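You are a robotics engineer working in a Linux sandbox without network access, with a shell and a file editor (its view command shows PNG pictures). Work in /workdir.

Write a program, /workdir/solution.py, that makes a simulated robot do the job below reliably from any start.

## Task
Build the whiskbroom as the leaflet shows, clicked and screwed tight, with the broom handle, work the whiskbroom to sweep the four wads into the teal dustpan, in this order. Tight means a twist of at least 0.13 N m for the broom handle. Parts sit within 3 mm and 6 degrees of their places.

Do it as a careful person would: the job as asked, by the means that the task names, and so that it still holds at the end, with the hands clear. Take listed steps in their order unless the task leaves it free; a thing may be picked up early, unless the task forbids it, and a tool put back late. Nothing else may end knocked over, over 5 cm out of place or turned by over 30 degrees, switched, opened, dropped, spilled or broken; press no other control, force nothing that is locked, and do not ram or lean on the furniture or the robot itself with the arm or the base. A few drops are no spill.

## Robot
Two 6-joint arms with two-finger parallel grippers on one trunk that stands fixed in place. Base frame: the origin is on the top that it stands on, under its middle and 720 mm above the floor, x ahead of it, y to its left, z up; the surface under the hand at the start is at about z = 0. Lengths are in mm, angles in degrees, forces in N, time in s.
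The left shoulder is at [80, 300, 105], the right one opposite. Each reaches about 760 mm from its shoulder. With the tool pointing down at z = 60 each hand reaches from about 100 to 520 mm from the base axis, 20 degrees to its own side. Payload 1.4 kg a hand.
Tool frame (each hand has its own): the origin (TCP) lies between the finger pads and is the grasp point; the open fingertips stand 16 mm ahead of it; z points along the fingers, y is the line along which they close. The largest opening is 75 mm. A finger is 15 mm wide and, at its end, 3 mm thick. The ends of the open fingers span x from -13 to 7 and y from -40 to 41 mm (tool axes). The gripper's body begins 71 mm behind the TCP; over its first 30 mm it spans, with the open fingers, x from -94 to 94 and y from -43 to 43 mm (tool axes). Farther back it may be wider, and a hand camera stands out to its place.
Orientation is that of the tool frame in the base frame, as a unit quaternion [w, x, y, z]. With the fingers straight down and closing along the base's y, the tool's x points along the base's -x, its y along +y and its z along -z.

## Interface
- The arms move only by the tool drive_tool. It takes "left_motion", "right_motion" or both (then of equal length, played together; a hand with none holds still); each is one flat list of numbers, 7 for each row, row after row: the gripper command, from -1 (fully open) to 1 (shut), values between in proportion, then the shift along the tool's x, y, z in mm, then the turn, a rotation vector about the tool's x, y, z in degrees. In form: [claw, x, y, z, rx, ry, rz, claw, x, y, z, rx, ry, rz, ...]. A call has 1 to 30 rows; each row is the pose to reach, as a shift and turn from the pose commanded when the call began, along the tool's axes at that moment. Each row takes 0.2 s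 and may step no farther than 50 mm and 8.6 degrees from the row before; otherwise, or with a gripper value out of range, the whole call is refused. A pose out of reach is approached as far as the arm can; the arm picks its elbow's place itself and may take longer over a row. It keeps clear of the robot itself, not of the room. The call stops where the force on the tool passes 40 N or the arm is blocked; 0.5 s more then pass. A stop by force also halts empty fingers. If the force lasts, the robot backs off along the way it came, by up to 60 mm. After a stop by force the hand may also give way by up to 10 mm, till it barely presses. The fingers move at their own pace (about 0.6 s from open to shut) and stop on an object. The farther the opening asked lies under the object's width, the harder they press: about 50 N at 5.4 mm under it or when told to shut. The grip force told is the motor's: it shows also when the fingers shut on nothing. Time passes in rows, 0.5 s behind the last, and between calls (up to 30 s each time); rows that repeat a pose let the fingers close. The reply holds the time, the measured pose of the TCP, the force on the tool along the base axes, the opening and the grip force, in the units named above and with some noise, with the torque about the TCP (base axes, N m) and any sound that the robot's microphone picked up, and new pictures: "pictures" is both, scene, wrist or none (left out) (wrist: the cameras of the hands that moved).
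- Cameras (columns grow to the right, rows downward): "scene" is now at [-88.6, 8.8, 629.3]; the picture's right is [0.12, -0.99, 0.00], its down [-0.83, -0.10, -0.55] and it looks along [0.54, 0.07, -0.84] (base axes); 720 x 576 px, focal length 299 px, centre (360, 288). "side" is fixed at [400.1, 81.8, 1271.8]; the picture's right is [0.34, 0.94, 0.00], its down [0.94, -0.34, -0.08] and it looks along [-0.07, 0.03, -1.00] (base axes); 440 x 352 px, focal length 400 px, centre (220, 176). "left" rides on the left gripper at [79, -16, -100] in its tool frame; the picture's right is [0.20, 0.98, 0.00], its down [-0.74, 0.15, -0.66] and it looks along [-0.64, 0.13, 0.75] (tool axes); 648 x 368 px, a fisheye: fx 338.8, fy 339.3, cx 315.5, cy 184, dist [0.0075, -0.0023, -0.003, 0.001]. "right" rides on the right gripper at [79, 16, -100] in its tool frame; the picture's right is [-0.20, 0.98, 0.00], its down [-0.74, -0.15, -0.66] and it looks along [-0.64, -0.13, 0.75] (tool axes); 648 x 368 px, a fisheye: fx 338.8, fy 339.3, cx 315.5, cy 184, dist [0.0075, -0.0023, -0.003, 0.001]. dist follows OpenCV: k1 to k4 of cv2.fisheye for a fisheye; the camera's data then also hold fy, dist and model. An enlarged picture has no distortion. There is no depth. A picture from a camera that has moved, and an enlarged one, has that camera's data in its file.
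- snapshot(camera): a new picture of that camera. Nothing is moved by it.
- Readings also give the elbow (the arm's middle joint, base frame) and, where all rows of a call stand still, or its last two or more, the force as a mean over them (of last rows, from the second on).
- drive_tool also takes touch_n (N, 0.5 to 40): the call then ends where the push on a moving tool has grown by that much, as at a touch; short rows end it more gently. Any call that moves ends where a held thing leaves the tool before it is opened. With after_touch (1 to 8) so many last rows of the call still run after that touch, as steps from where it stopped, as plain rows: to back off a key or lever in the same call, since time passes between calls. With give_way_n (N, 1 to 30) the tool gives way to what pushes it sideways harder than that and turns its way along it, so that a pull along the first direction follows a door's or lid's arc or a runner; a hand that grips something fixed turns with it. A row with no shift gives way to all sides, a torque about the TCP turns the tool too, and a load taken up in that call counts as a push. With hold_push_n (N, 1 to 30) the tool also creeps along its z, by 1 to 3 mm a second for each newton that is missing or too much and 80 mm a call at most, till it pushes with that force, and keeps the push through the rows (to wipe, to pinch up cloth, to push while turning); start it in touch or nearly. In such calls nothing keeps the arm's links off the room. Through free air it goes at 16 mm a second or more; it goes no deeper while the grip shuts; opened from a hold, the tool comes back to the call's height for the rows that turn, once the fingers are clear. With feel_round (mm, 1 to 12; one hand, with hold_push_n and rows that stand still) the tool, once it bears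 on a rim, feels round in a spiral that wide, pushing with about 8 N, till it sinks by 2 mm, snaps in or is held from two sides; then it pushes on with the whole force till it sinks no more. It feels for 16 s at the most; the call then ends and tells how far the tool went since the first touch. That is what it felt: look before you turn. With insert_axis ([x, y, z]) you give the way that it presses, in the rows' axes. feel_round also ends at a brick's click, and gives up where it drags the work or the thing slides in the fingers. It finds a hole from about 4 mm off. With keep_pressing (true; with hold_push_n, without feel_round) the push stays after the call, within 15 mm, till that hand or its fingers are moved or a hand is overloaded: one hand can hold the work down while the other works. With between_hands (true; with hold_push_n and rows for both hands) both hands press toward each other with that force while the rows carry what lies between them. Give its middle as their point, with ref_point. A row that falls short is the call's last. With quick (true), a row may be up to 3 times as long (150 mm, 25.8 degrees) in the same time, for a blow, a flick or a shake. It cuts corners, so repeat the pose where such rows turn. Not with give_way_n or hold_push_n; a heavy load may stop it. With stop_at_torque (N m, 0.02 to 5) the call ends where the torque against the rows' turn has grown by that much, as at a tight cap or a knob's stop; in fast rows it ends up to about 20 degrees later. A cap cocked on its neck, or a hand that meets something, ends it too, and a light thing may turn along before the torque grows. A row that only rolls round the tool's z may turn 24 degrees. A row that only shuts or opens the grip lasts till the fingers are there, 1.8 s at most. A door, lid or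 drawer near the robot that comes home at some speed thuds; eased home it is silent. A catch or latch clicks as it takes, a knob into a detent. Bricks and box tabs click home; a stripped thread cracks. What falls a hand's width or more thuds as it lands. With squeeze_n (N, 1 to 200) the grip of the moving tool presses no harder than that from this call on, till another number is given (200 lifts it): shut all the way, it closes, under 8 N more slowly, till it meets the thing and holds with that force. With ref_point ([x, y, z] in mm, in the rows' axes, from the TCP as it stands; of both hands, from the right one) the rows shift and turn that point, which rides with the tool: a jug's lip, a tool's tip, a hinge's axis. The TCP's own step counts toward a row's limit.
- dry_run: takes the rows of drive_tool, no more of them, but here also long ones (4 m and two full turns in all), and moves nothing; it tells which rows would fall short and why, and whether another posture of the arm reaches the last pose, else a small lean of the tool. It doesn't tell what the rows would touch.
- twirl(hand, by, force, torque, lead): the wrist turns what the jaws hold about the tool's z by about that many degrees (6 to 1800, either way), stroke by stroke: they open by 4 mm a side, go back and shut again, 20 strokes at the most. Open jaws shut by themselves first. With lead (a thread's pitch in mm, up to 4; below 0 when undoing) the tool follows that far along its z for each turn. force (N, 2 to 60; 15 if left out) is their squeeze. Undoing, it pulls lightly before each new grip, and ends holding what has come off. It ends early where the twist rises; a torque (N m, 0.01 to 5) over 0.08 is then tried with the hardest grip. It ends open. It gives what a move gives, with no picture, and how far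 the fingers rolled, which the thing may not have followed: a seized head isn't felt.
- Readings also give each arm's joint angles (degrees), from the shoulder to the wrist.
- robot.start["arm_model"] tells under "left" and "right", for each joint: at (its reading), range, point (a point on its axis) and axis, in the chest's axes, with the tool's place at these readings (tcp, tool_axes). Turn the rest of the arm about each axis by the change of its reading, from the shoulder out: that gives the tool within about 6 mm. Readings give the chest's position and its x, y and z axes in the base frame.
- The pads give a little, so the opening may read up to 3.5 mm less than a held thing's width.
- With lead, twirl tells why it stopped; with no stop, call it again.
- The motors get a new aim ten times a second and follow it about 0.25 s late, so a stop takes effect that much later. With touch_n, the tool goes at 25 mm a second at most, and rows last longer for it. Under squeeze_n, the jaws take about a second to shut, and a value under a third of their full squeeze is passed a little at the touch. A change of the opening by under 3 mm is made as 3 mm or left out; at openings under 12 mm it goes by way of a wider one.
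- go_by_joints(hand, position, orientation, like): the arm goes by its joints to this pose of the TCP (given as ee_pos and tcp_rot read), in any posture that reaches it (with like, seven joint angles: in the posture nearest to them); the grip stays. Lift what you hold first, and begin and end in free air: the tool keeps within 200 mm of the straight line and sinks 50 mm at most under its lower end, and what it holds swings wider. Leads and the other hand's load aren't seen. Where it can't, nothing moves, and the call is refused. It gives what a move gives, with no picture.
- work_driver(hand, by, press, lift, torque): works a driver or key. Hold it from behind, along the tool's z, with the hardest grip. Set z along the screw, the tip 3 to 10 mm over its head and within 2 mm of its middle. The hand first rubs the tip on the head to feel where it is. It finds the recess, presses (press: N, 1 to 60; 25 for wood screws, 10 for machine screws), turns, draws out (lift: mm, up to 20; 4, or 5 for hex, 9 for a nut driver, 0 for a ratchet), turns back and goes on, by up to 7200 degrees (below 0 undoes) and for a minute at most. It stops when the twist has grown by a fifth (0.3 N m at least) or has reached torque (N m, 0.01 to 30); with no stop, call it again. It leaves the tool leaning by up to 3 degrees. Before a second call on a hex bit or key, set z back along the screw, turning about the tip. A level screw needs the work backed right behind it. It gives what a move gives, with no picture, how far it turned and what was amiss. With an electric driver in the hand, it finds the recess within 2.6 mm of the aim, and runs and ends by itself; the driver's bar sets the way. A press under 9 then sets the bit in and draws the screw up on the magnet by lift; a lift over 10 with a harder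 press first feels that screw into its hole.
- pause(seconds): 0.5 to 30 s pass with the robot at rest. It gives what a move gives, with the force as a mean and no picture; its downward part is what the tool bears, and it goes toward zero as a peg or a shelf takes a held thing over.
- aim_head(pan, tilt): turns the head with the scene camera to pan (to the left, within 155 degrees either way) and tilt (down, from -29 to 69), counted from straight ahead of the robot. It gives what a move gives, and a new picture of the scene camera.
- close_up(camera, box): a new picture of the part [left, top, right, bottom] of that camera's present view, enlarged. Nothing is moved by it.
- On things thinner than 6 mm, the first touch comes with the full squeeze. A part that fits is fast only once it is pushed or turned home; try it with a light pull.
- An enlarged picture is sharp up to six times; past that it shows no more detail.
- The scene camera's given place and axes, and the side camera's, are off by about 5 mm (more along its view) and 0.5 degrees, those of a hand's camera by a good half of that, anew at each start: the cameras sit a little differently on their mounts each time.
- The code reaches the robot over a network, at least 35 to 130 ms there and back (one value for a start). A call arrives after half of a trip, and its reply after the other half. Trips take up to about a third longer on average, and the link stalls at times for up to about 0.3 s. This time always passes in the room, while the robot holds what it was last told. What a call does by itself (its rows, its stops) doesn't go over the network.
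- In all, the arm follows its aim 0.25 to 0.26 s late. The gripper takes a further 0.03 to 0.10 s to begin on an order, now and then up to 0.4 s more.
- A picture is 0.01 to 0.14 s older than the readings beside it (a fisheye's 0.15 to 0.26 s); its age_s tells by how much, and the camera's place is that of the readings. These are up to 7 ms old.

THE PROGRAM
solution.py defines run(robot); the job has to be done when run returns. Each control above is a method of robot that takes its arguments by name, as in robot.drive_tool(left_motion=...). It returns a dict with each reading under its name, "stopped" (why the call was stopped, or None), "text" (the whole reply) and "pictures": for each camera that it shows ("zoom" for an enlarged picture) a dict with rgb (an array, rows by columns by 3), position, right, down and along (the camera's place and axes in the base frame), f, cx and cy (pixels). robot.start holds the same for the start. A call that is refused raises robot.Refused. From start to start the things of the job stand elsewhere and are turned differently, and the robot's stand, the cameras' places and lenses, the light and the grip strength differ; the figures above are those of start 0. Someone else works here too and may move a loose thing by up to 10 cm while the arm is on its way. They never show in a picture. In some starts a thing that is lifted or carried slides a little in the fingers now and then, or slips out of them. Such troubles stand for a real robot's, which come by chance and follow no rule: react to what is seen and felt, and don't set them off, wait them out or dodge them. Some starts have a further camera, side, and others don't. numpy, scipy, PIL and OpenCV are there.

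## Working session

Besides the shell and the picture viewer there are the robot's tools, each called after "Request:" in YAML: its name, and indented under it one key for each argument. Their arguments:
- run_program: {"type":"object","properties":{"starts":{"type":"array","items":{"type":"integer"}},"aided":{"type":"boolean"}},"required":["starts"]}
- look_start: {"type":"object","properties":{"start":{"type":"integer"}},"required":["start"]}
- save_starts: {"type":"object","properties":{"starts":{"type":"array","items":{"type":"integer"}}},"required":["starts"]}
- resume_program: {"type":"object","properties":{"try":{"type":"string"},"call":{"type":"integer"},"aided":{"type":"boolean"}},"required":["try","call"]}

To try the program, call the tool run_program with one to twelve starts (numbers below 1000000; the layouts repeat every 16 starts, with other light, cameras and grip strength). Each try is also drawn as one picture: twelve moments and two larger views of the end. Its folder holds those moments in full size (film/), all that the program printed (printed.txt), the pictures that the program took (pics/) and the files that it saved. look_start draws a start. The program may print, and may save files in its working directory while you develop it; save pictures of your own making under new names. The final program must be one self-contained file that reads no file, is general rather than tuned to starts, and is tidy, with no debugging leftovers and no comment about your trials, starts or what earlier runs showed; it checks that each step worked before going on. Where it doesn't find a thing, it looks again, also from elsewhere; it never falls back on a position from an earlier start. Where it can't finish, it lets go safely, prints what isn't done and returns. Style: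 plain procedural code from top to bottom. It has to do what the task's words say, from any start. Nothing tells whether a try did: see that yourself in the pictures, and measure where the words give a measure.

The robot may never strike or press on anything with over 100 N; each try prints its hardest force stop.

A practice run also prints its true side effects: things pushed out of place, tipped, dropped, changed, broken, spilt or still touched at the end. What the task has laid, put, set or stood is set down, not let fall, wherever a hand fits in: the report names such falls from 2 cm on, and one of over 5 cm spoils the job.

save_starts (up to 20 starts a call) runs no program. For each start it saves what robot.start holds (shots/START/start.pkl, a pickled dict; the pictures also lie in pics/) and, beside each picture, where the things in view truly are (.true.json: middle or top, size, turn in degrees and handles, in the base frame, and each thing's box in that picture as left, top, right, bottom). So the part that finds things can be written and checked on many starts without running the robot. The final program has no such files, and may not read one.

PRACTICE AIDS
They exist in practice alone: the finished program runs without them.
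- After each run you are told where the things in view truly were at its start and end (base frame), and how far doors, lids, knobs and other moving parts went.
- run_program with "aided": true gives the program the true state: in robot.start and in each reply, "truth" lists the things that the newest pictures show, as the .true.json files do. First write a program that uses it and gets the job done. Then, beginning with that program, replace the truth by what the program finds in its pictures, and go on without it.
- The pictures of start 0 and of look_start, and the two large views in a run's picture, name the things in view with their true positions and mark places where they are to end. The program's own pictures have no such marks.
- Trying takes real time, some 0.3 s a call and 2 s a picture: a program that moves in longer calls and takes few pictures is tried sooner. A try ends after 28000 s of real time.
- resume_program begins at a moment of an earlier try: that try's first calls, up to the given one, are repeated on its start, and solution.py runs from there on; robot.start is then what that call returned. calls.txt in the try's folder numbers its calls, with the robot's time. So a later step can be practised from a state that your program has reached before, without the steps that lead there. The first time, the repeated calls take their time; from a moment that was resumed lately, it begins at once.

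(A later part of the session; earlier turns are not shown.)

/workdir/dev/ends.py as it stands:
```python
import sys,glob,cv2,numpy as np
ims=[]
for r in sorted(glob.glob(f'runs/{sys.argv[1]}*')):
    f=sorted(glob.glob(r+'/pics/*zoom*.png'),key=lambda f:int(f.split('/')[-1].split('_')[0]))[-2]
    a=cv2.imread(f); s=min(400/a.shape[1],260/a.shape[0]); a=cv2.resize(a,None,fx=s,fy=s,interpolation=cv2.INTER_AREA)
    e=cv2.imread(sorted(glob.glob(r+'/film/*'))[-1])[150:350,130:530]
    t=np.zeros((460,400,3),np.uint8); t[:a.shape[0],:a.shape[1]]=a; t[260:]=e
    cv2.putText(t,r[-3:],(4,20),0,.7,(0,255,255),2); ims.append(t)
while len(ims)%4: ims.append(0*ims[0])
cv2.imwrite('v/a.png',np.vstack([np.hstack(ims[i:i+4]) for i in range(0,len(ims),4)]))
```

```bash
cd /workdir && cmp solution.py v/final_056.py && echo same && python dev/ends.py 056 && ls -la v/a.png && wc -l solution.py
```

```text
same
-rw-r--r-- 1 agent agent 2599796 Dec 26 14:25 v/a.png
2721 solution.py
```

View /workdir/v/a.png

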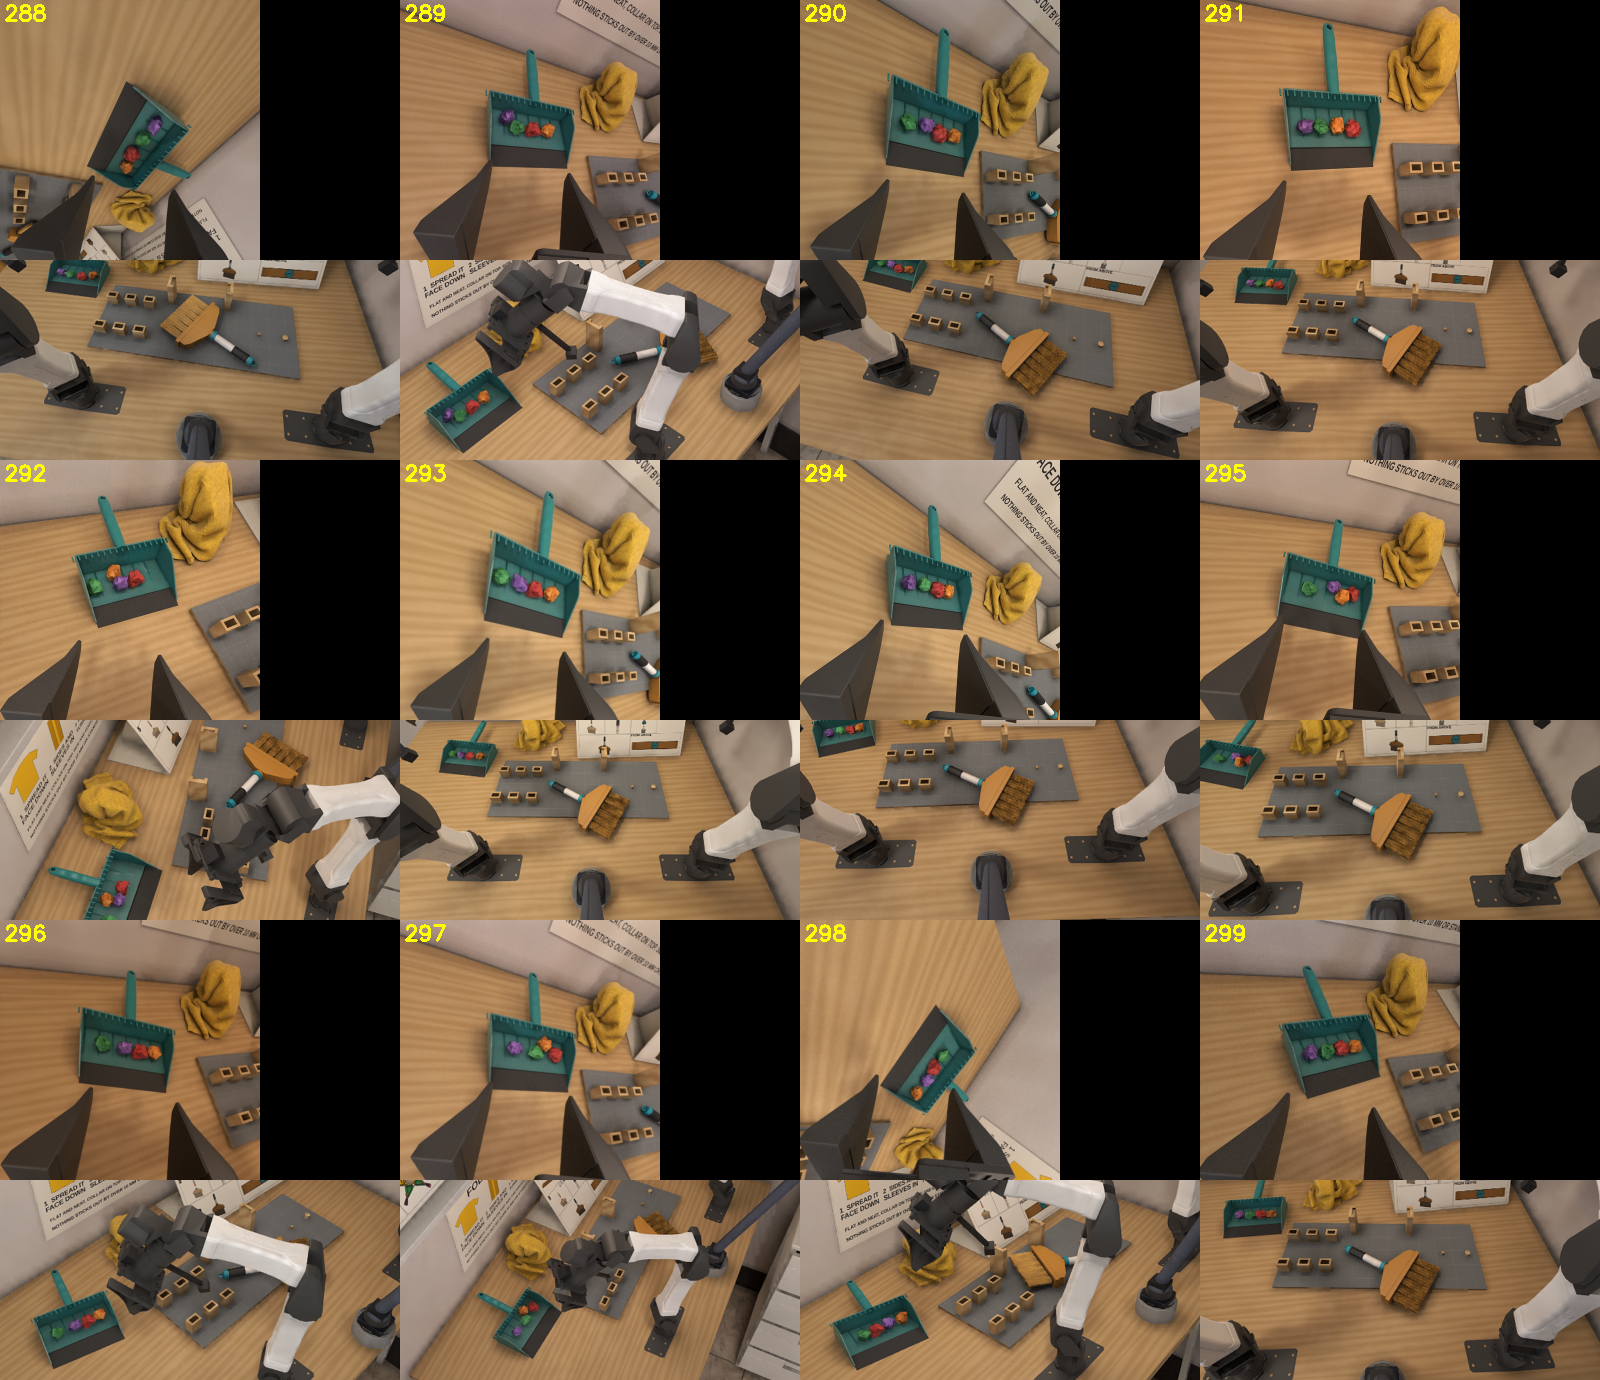

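```bash
cd /workdir && cat dev/ends.py; ls; ls -d */056* 2>/dev/null | head -20
```

```text
import sys,glob,cv2,numpy as np
ims=[]
for r in sorted(glob.glob(f'runs/{sys.argv[1]}*')):
    f=sorted(glob.glob(r+'/pics/*zoom*.png'),key=lambda f:int(f.split('/')[-1].split('_')[0]))[-2]
    a=cv2.imread(f); s=min(400/a.shape[1],260/a.shape[0]); a=cv2.resize(a,None,fx=s,fy=s,interpolation=cv2.INTER_AREA)
    e=cv2.imread(sorted(glob.glob(r+'/film/*'))[-1])[150:350,130:530]
    t=np.zeros((460,400,3),np.uint8); t[:a.shape[0],:a.shape[1]]=a; t[260:]=e
    cv2.putText(t,r[-3:],(4,20),0,.7,(0,255,255),2); ims.append(t)
while len(ims)%4: ims.append(0*ims[0])
cv2.imwrite('v/a.png',np.vstack([np.hstack(ims[i:i+4]) for i in range(0,len(ims),4)]))
dev
lg
mk
pics
runs
shots
solution.py
src
start0
v
runs/056_start288
runs/056_start289
runs/056_start290
runs/056_start291
runs/056_start292
runs/056_start293
runs/056_start294
runs/056_start295
runs/056_start296
runs/056_start297
runs/056_start298
runs/056_start299
```

```bash
cd /workdir && ls runs/056_start298 runs/056_start298/film; ls runs/056_start298/pics | grep png | tail -8; tail -15 runs/056_start298/printed.txt
```

```text
runs/056_start298:
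calls.txt
film
film.png
pics
printed.txt
solution.py

runs/056_start298/film:
00_0s.png
01_33s.png
02_73s.png
03_160s.png
04_230s.png
05_324s.png
06_455s.png
07_636s.png
08_835s.png
09_1039s.png
10_1224s.png
11_1418s.png
713_zoom.png
716_zoom.png
717_zoom.png
722_zoom.png
731_zoom.png
732_zoom.png
736_zoom.png
737_zoom.png
The broom is built and all four wads are in the dustpan.
```

Request:
run_program:
  starts: [300,301,302,303]

```text
start 300: the program ran to its end; ended at 1544 s after 738 calls; force stops 0; side effects: none; picture: runs/057_start300/film.png
truly, at the start (base frame, mm): bristle bar middle [366.0, 36.0, 95.0], turned -94.0 degrees; broom collar middle [278.0, -211.0, 15.0], turned -79.0 degrees; grip sleeve middle [452.0, -194.0, 24.0], turned 135.0 degrees; bristle tuft middle [347.0, 313.0, 58.0], turned -94.0 degrees; bristle tuft middle [343.0, 253.0, 58.0], turned -94.0 degrees; bristle tuft middle [338.0, 193.0, 58.0], turned -94.0 degrees; bristle tuft middle [237.0, 321.0, 58.0], turned -94.0 degrees; bristle tuft middle [233.0, 262.0, 58.0], turned -94.0 degrees; bristle tuft middle [228.0, 202.0, 58.0], turned -94.0 degrees; broom shoulder middle [335.0, -175.0, 47.0], turned -94.0 degrees; broom handle middle [257.0, -146.0, 67.0], turned -94.0 degrees; hanging cap middle [372.0, -344.0, 13.0], turned -140.0 degrees; teal dustpan middle [532.0, 526.0, 32.0], turned -176.0 degrees; orange tissue wad middle [298.0, 448.0, 13.0], turned 145.0 degrees; small yellow t-shirt middle [606.0, 229.0, 32.0], its own corners (two of the hem, then the upper outer ends) [[527.0, 225.0, 1.0], [599.0, 233.0, 1.0], [655.0, 131.0, 1.0], [551.0, 306.0, 1.0]], the middle of its top edge [690.0, 206.0, 5.0], 21% lying open; whiskbroom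 leaflet middle [602.0, -139.0, 133.0], turned -90.0 degrees
truly, at the end (base frame, mm): bristle bar middle [200.0, -68.0, 24.0], turned -34.0 degrees; broom collar middle [238.0, -13.0, 24.0], turned -36.0 degrees; grip sleeve middle [289.0, 60.0, 22.0], turned 141.0 degrees; bristle tuft middle [131.0, -57.0, 25.0], turned -34.0 degrees; bristle tuft middle [152.0, -71.0, 25.0], turned -34.0 degrees; bristle tuft middle [173.0, -86.0, 25.0], turned -34.0 degrees; bristle tuft middle [236.0, -129.0, 25.0], turned -34.0 degrees; bristle tuft middle [215.0, -115.0, 25.0], turned -34.0 degrees; bristle tuft middle [194.0, -100.0, 25.0], turned -34.0 degrees; broom shoulder middle [225.0, -32.0, 24.0], turned -34.0 degrees; broom handle middle [274.0, 39.0, 22.0], turned 146.0 degrees; hanging cap middle [310.0, 91.0, 21.0], turned 145.0 degrees; teal dustpan middle [532.0, 526.0, 32.0], turned -176.0 degrees; red tissue wad middle [490.0, 498.0, 17.0], turned -77.0 degrees; orange tissue wad middle [495.0, 462.0, 17.0], turned 96.0 degrees; purple tissue wad middle [492.0, 530.0, 18.0], turned -50.0 degrees
the cap is not where it was seen
the cap is not where it was seen
The broom is built and all four wads are in the dustpan.

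start 301: the program ran to its end; ended at 1402 s after 697 calls; force stops 0; side effects: none; picture: runs/057_start301/film.png
truly, at the start (base frame, mm): bristle bar middle [465.0, -10.0, 95.0], turned -90.0 degrees; broom collar middle [346.0, -377.0, 6.0], turned 123.0 degrees; grip sleeve middle [429.0, -397.0, 24.0], turned -169.0 degrees; bristle tuft middle [425.0, 264.0, 58.0], turned -92.0 degrees; bristle tuft middle [425.0, 205.0, 58.0], turned -90.0 degrees; bristle tuft middle [425.0, 145.0, 58.0], turned -90.0 degrees; bristle tuft middle [315.0, 265.0, 58.0], turned -90.0 degrees; bristle tuft middle [315.0, 205.0, 58.0], turned -90.0 degrees; bristle tuft middle [315.0, 145.0, 58.0], turned -90.0 degrees; broom shoulder middle [441.0, -255.0, 23.0], turned -84.0 degrees; broom handle middle [370.0, -200.0, 67.0], turned -90.0 degrees; hanging cap middle [284.0, -343.0, 13.0], turned 120.0 degrees; teal dustpan middle [527.0, 507.0, 32.0], turned -85.0 degrees; orange tissue wad middle [376.0, 391.0, 13.0], turned 151.0 degrees; red tissue wad middle [296.0, 389.0, 13.0], turned 11.0 degrees; purple tissue wad middle [363.0, 477.0, 14.0], turned -3.0 degrees
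truly, at the end (base frame, mm): bristle bar middle [282.0, -76.0, 24.0], turned -30.0 degrees; broom collar middle [316.0, -19.0, 23.0], turned 145.0 degrees; grip sleeve middle [361.0, 59.0, 22.0], turned -29.0 degrees; bristle tuft middle [212.0, -70.0, 25.0], turned -30.0 degrees; bristle tuft middle [234.0, -83.0, 25.0], turned -30.0 degrees; bristle tuft middle [256.0, -96.0, 25.0], turned -30.0 degrees; bristle tuft middle [322.0, -134.0, 24.0], turned -30.0 degrees; bristle tuft middle [300.0, -122.0, 25.0], turned -30.0 degrees; bristle tuft middle [278.0, -109.0, 25.0], turned -30.0 degrees; broom shoulder middle [304.0, -38.0, 24.0], turned 150.0 degrees; broom handle middle [347.0, 36.0, 23.0], turned 149.0 degrees; hanging cap middle [380.0, 91.0, 22.0], turned -30.0 degrees; teal dustpan middle [559.0, 460.0, 32.0], turned 179.0 degrees; whiskbroom leaflet middle [624.0, -237.0, 133.0], turned -87.0 degrees; green tissue wad middle [511.0, 482.0, 17.0], turned 15.0 degrees; orange tissue wad middle [521.0, 436.0, 17.0], turned 93.0 degrees
The broom is built and all four wads are in the dustpan.

start 302: the program ran to its end; ended at 1494 s after 710 calls; force stops 0; side effects: none; picture: runs/057_start302/film.png
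truly, at the start (base frame, mm): bristle bar middle [444.0, 14.0, 95.0], turned -86.0 degrees; broom collar middle [513.0, -233.0, 6.0], turned 49.0 degrees; grip sleeve middle [355.0, -369.0, 24.0], turned -28.0 degrees; bristle tuft middle [387.0, 286.0, 58.0], turned -86.0 degrees; bristle tuft middle [391.0, 226.0, 58.0], turned -86.0 degrees; bristle tuft middle [395.0, 166.0, 58.0], turned -86.0 degrees; bristle tuft middle [277.0, 279.0, 58.0], turned -86.0 degrees; bristle tuft middle [281.0, 219.0, 58.0], turned -86.0 degrees; bristle tuft middle [285.0, 159.0, 58.0], turned -86.0 degrees; broom shoulder middle [442.0, -200.0, 47.0], turned -86.0 degrees; broom handle middle [361.0, -182.0, 67.0], turned -86.0 degrees; hanging cap middle [288.0, -353.0, 13.0], turned -38.0 degrees; teal dustpan middle [565.0, 443.0, 32.0], turned -178.0 degrees; orange tissue wad middle [371.0, 393.0, 13.0], turned 139.0 degrees; red tissue wad middle [277.0, 373.0, 13.0], turned -25.0 degrees; purple tissue wad middle [370.0, 457.0, 14.0], turned -9.0 degrees
truly, at the end (base frame, mm): bristle bar middle [265.0, -64.0, 24.0], turned -26.0 degrees; broom collar middle [295.0, -5.0, 24.0], turned 154.0 degrees; grip sleeve middle [334.0, 75.0, 22.0], turned 157.0 degrees; bristle tuft middle [194.0, -63.0, 25.0], turned -26.0 degrees; bristle tuft middle [217.0, -74.0, 25.0], turned -26.0 degrees; bristle tuft middle [240.0, -86.0, 25.0], turned -26.0 degrees; bristle tuft middle [309.0, -120.0, 25.0], turned -26.0 degrees; bristle tuft middle [286.0, -108.0, 25.0], turned -26.0 degrees; bristle tuft middle [263.0, -97.0, 25.0], turned -26.0 degrees; broom shoulder middle [285.0, -25.0, 24.0], turned -26.0 degrees; broom handle middle [323.0, 52.0, 22.0], turned 153.0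 degrees; hanging cap middle [351.0, 109.0, 21.0], turned 154.0 degrees; teal dustpan middle [567.0, 443.0, 32.0], turned -177.0 degrees; green tissue wad middle [517.0, 493.0, 18.0], turned 57.0 degrees; purple tissue wad middle [522.0, 455.0, 18.0], turned -67.0 degrees; orange tissue wad middle [532.0, 410.0, 17.0], turned 117.0 degrees
The broom is built and all four wads are in the dustpan.

start 303: the program ran to its end; ended at 1392 s after 700 calls; force stops 0; side effects: none; picture: runs/057_start303/film.png
truly, at the start (base frame, mm): bristle bar middle [415.0, 40.0, 95.0], turned -90.0 degrees; broom collar middle [417.0, -149.0, 15.0], turned 137.0 degrees; grip sleeve middle [312.0, -323.0, 24.0], turned -90.0 degrees; bristle tuft middle [375.0, 315.0, 58.0], turned -90.0 degrees; bristle tuft middle [375.0, 255.0, 58.0], turned -90.0 degrees; bristle tuft middle [375.0, 195.0, 58.0], turned -90.0 degrees; bristle tuft middle [265.0, 315.0, 58.0], turned -90.0 degrees; bristle tuft middle [265.0, 255.0, 58.0], turned -90.0 degrees; bristle tuft middle [265.0, 195.0, 58.0], turned -90.0 degrees; broom shoulder middle [391.0, -268.0, 22.0], turned 101.0 degrees; broom handle middle [320.0, -150.0, 67.0], turned -90.0 degrees; hanging cap middle [253.0, -328.0, 13.0], turned -123.0 degrees; teal dustpan middle [524.0, 476.0, 32.0], turned 173.0 degrees; orange tissue wad middle [326.0, 447.0, 13.0], turned 141.0 degrees; small yellow t-shirt middle [606.0, 229.0, 32.0], its own corners (two of the hem, then the upper outer ends) [[527.0, 225.0, 1.0], [599.0, 233.0, 1.0], [655.0, 131.0, 1.0], [551.0, 306.0, 1.0]], the middle of its top edge [690.0, 206.0, 5.0], 21% lying open; whiskbroom leaflet middle [573.0, -124.0, 133.0], turned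 -90.0 degrees
truly, at the end (base frame, mm): bristle bar middle [232.0, -26.0, 24.0], turned -30.0 degrees; broom collar middle [266.0, 31.0, 23.0], turned 150.0 degrees; grip sleeve middle [310.0, 108.0, 23.0], turned -30.0 degrees; bristle tuft middle [162.0, -21.0, 24.0], turned -30.0 degrees; bristle tuft middle [184.0, -34.0, 24.0], turned -30.0 degrees; bristle tuft middle [206.0, -46.0, 24.0], turned -30.0 degrees; bristle tuft middle [272.0, -85.0, 24.0], turned -30.0 degrees; bristle tuft middle [250.0, -72.0, 24.0], turned -30.0 degrees; bristle tuft middle [228.0, -59.0, 24.0], turned -30.0 degrees; broom shoulder middle [254.0, 12.0, 24.0], turned 150.0 degrees; broom handle middle [297.0, 86.0, 24.0], turned 150.0 degrees; hanging cap middle [329.0, 141.0, 24.0], turned 150.0 degrees; teal dustpan middle [525.0, 476.0, 32.0], turned 173.0 degrees; red tissue wad middle [474.0, 463.0, 17.0], turned 45.0 degrees; green tissue wad middle [480.0, 498.0, 17.0], turned 3.0 degrees; orange tissue wad middle [473.0, 426.0, 17.0], turned 84.0 degrees
the shoulder did not go on
the collar is not where it was seen
The broom is built and all four wads are in the dustpan.
```

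```bash
cd /workdir && cmp solution.py v/final_056.py && echo same && python dev/ends.py 057 && python - <<'E'
import glob,cv2,numpy as np
a=cv2.imread('v/a.png')
r='runs/056_start298'
fs=sorted(glob.glob(r+'/pics/*.png'),key=lambda f:int(f.split('/')[-1].split('_')[0]))[-8:]
ims=[]
for f in fs:
    b=cv2.imread(f); s=min(400/b.shape[1],300/b.shape[0]); b=cv2.resize(b,None,fx=s,fy=s,interpolation=cv2.INTER_AREA)
    t=np.zeros((300,400,3),np.uint8); t[:b.shape[0],:b.shape[1]]=b; cv2.putText(t,'298 '+f.split('/')[-1],(4,20),0,.6,(0,255,255),2); ims.append(t)
cv2.imwrite('v/b.png',np.vstack([a,np.hstack(ims[:4]),np.hstack(ims[4:])]))
E
```

```text
same
```

View /workdir/v/b.png

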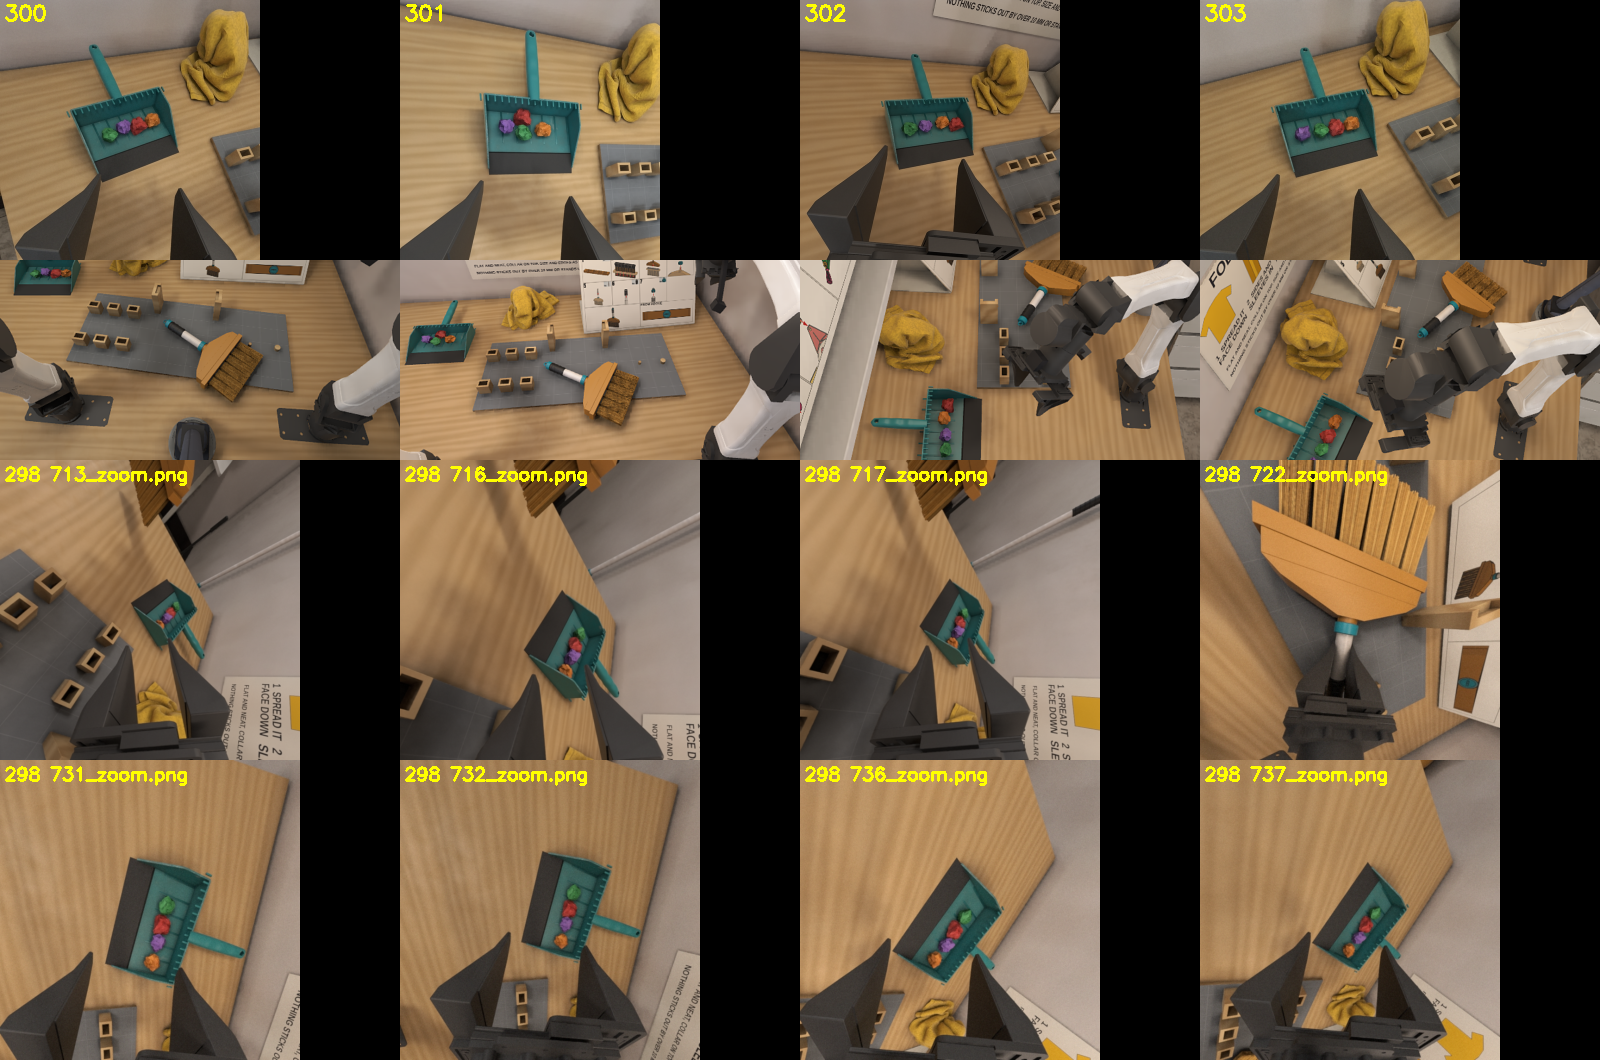

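View /workdir/runs/056_start298/film.png

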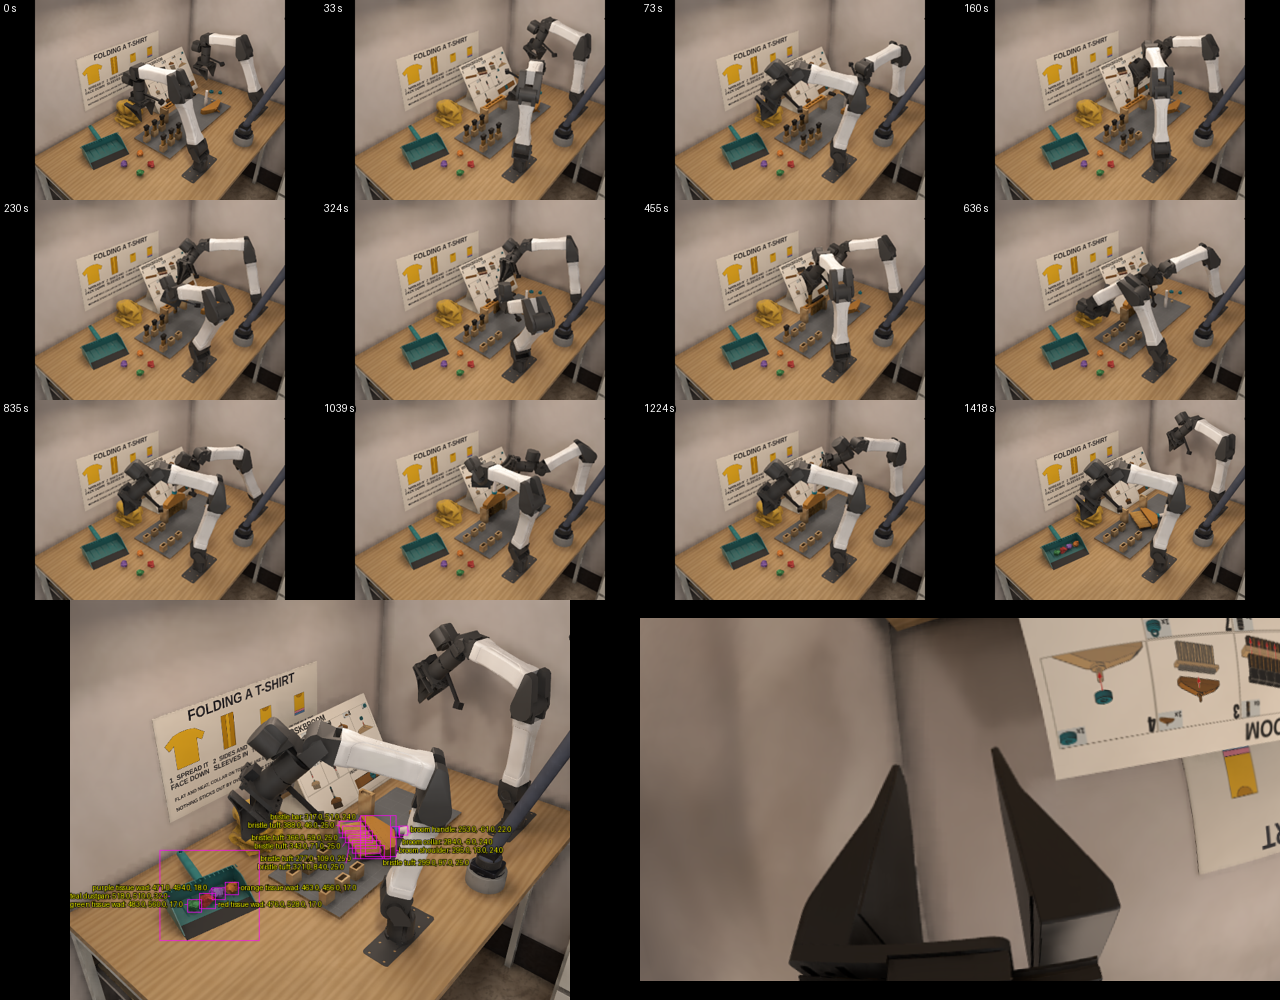

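```bash
cd /workdir && python - <<'E'
import glob,cv2,numpy as np
r='runs/056_start298'
fs=sorted(glob.glob(r+'/pics/*.png'),key=lambda f:int(f.split('/')[-1].split('_')[0]))[-28:-8]
ims=[]
for f in fs:
    b=cv2.imread(f); s=min(360/b.shape[1],340/b.shape[0]); b=cv2.resize(b,None,fx=s,fy=s,interpolation=cv2.INTER_AREA)
    t=np.zeros((340,360,3),np.uint8); t[:b.shape[0],:b.shape[1]]=b; cv2.putText(t,f.split('/')[-1],(4,20),0,.6,(0,255,255),2); ims.append(t)
cv2.imwrite('v/c.png',np.vstack([np.hstack(ims[i:i+5]) for i in range(0,20,5)]))
E
grep -n -i "click" runs/056_start298/calls.txt | tail -5
```

```text
(no output)
```

View /workdir/v/c.png

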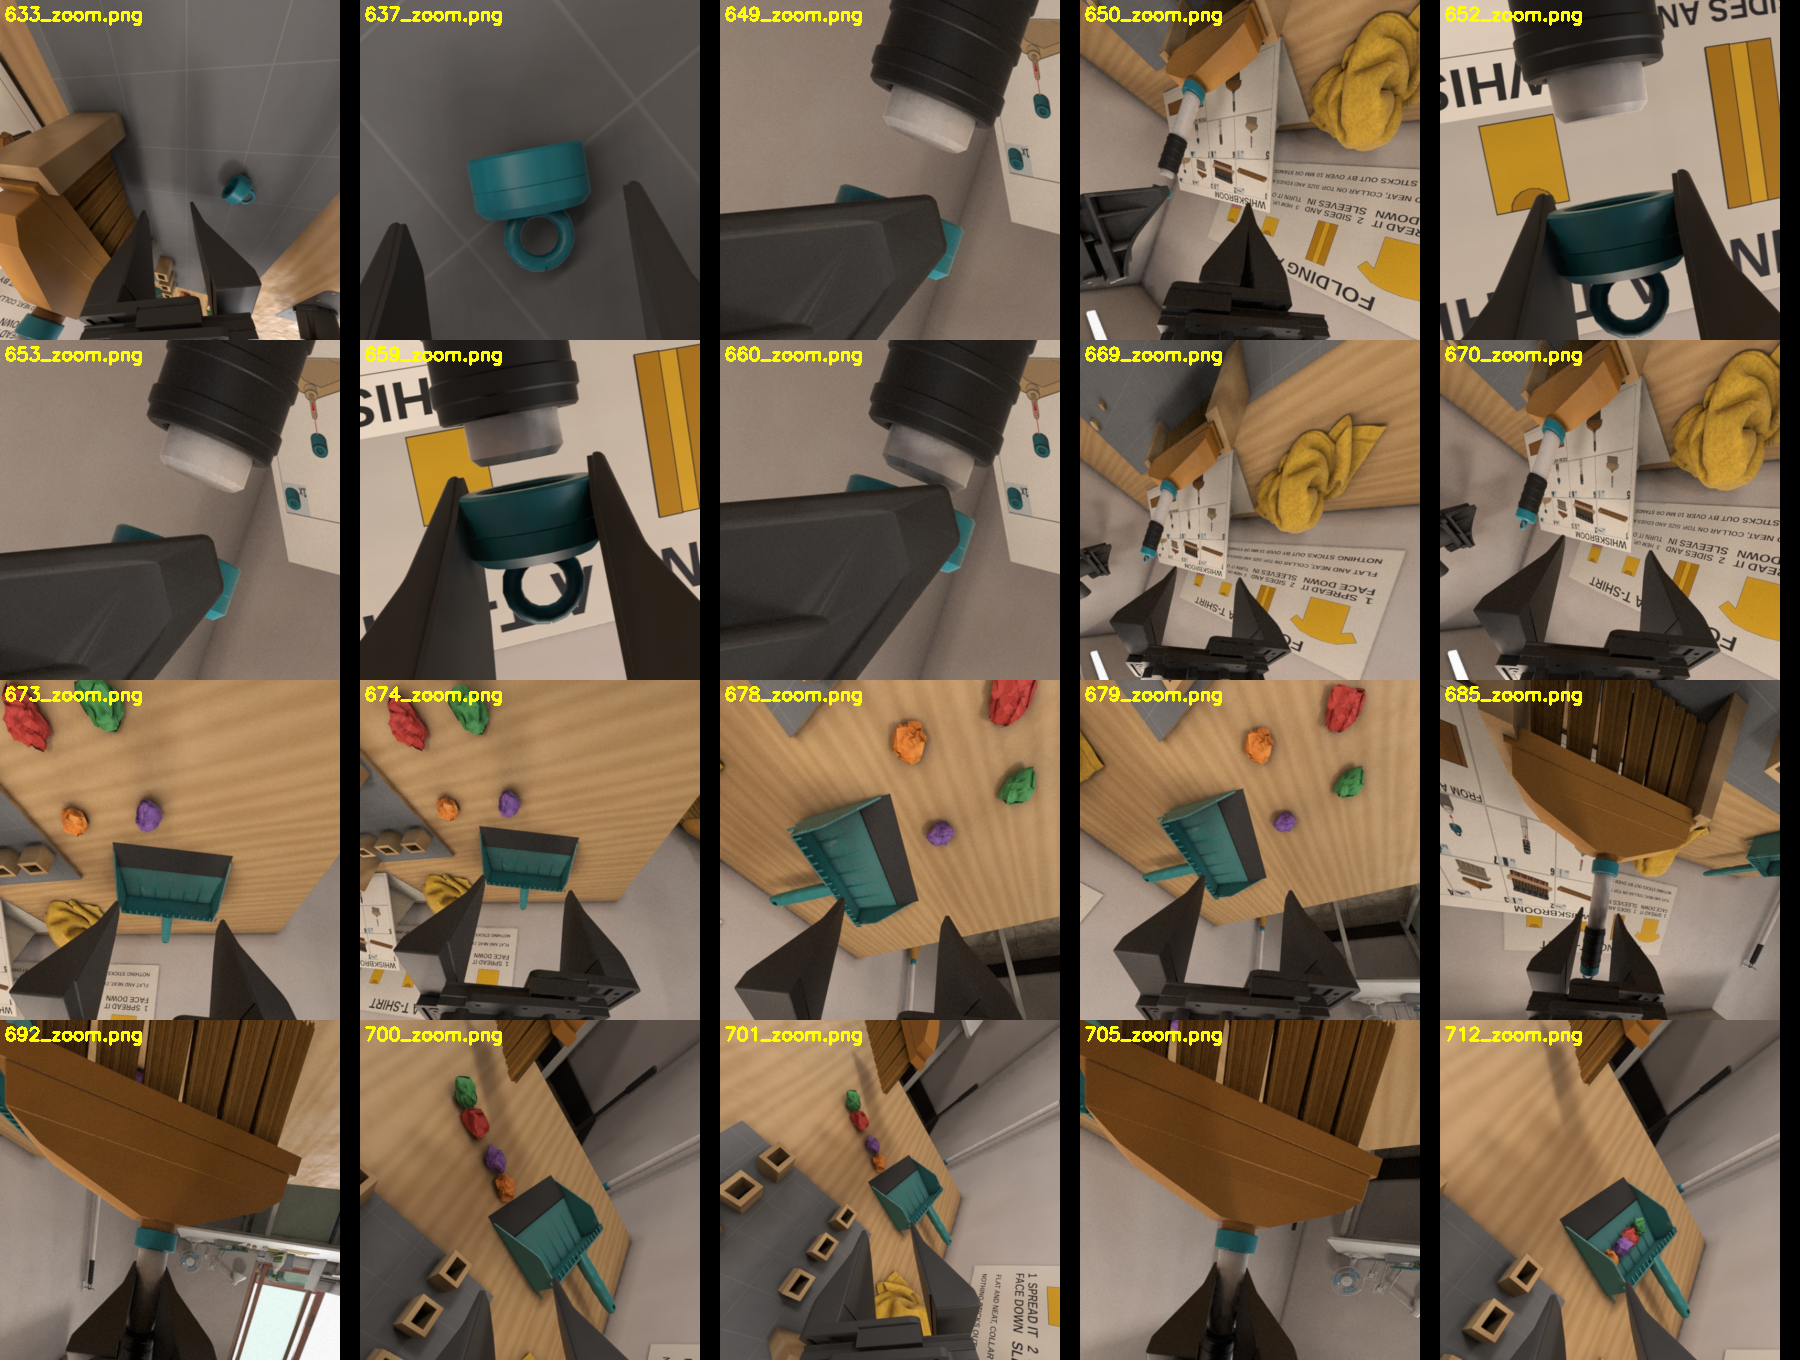

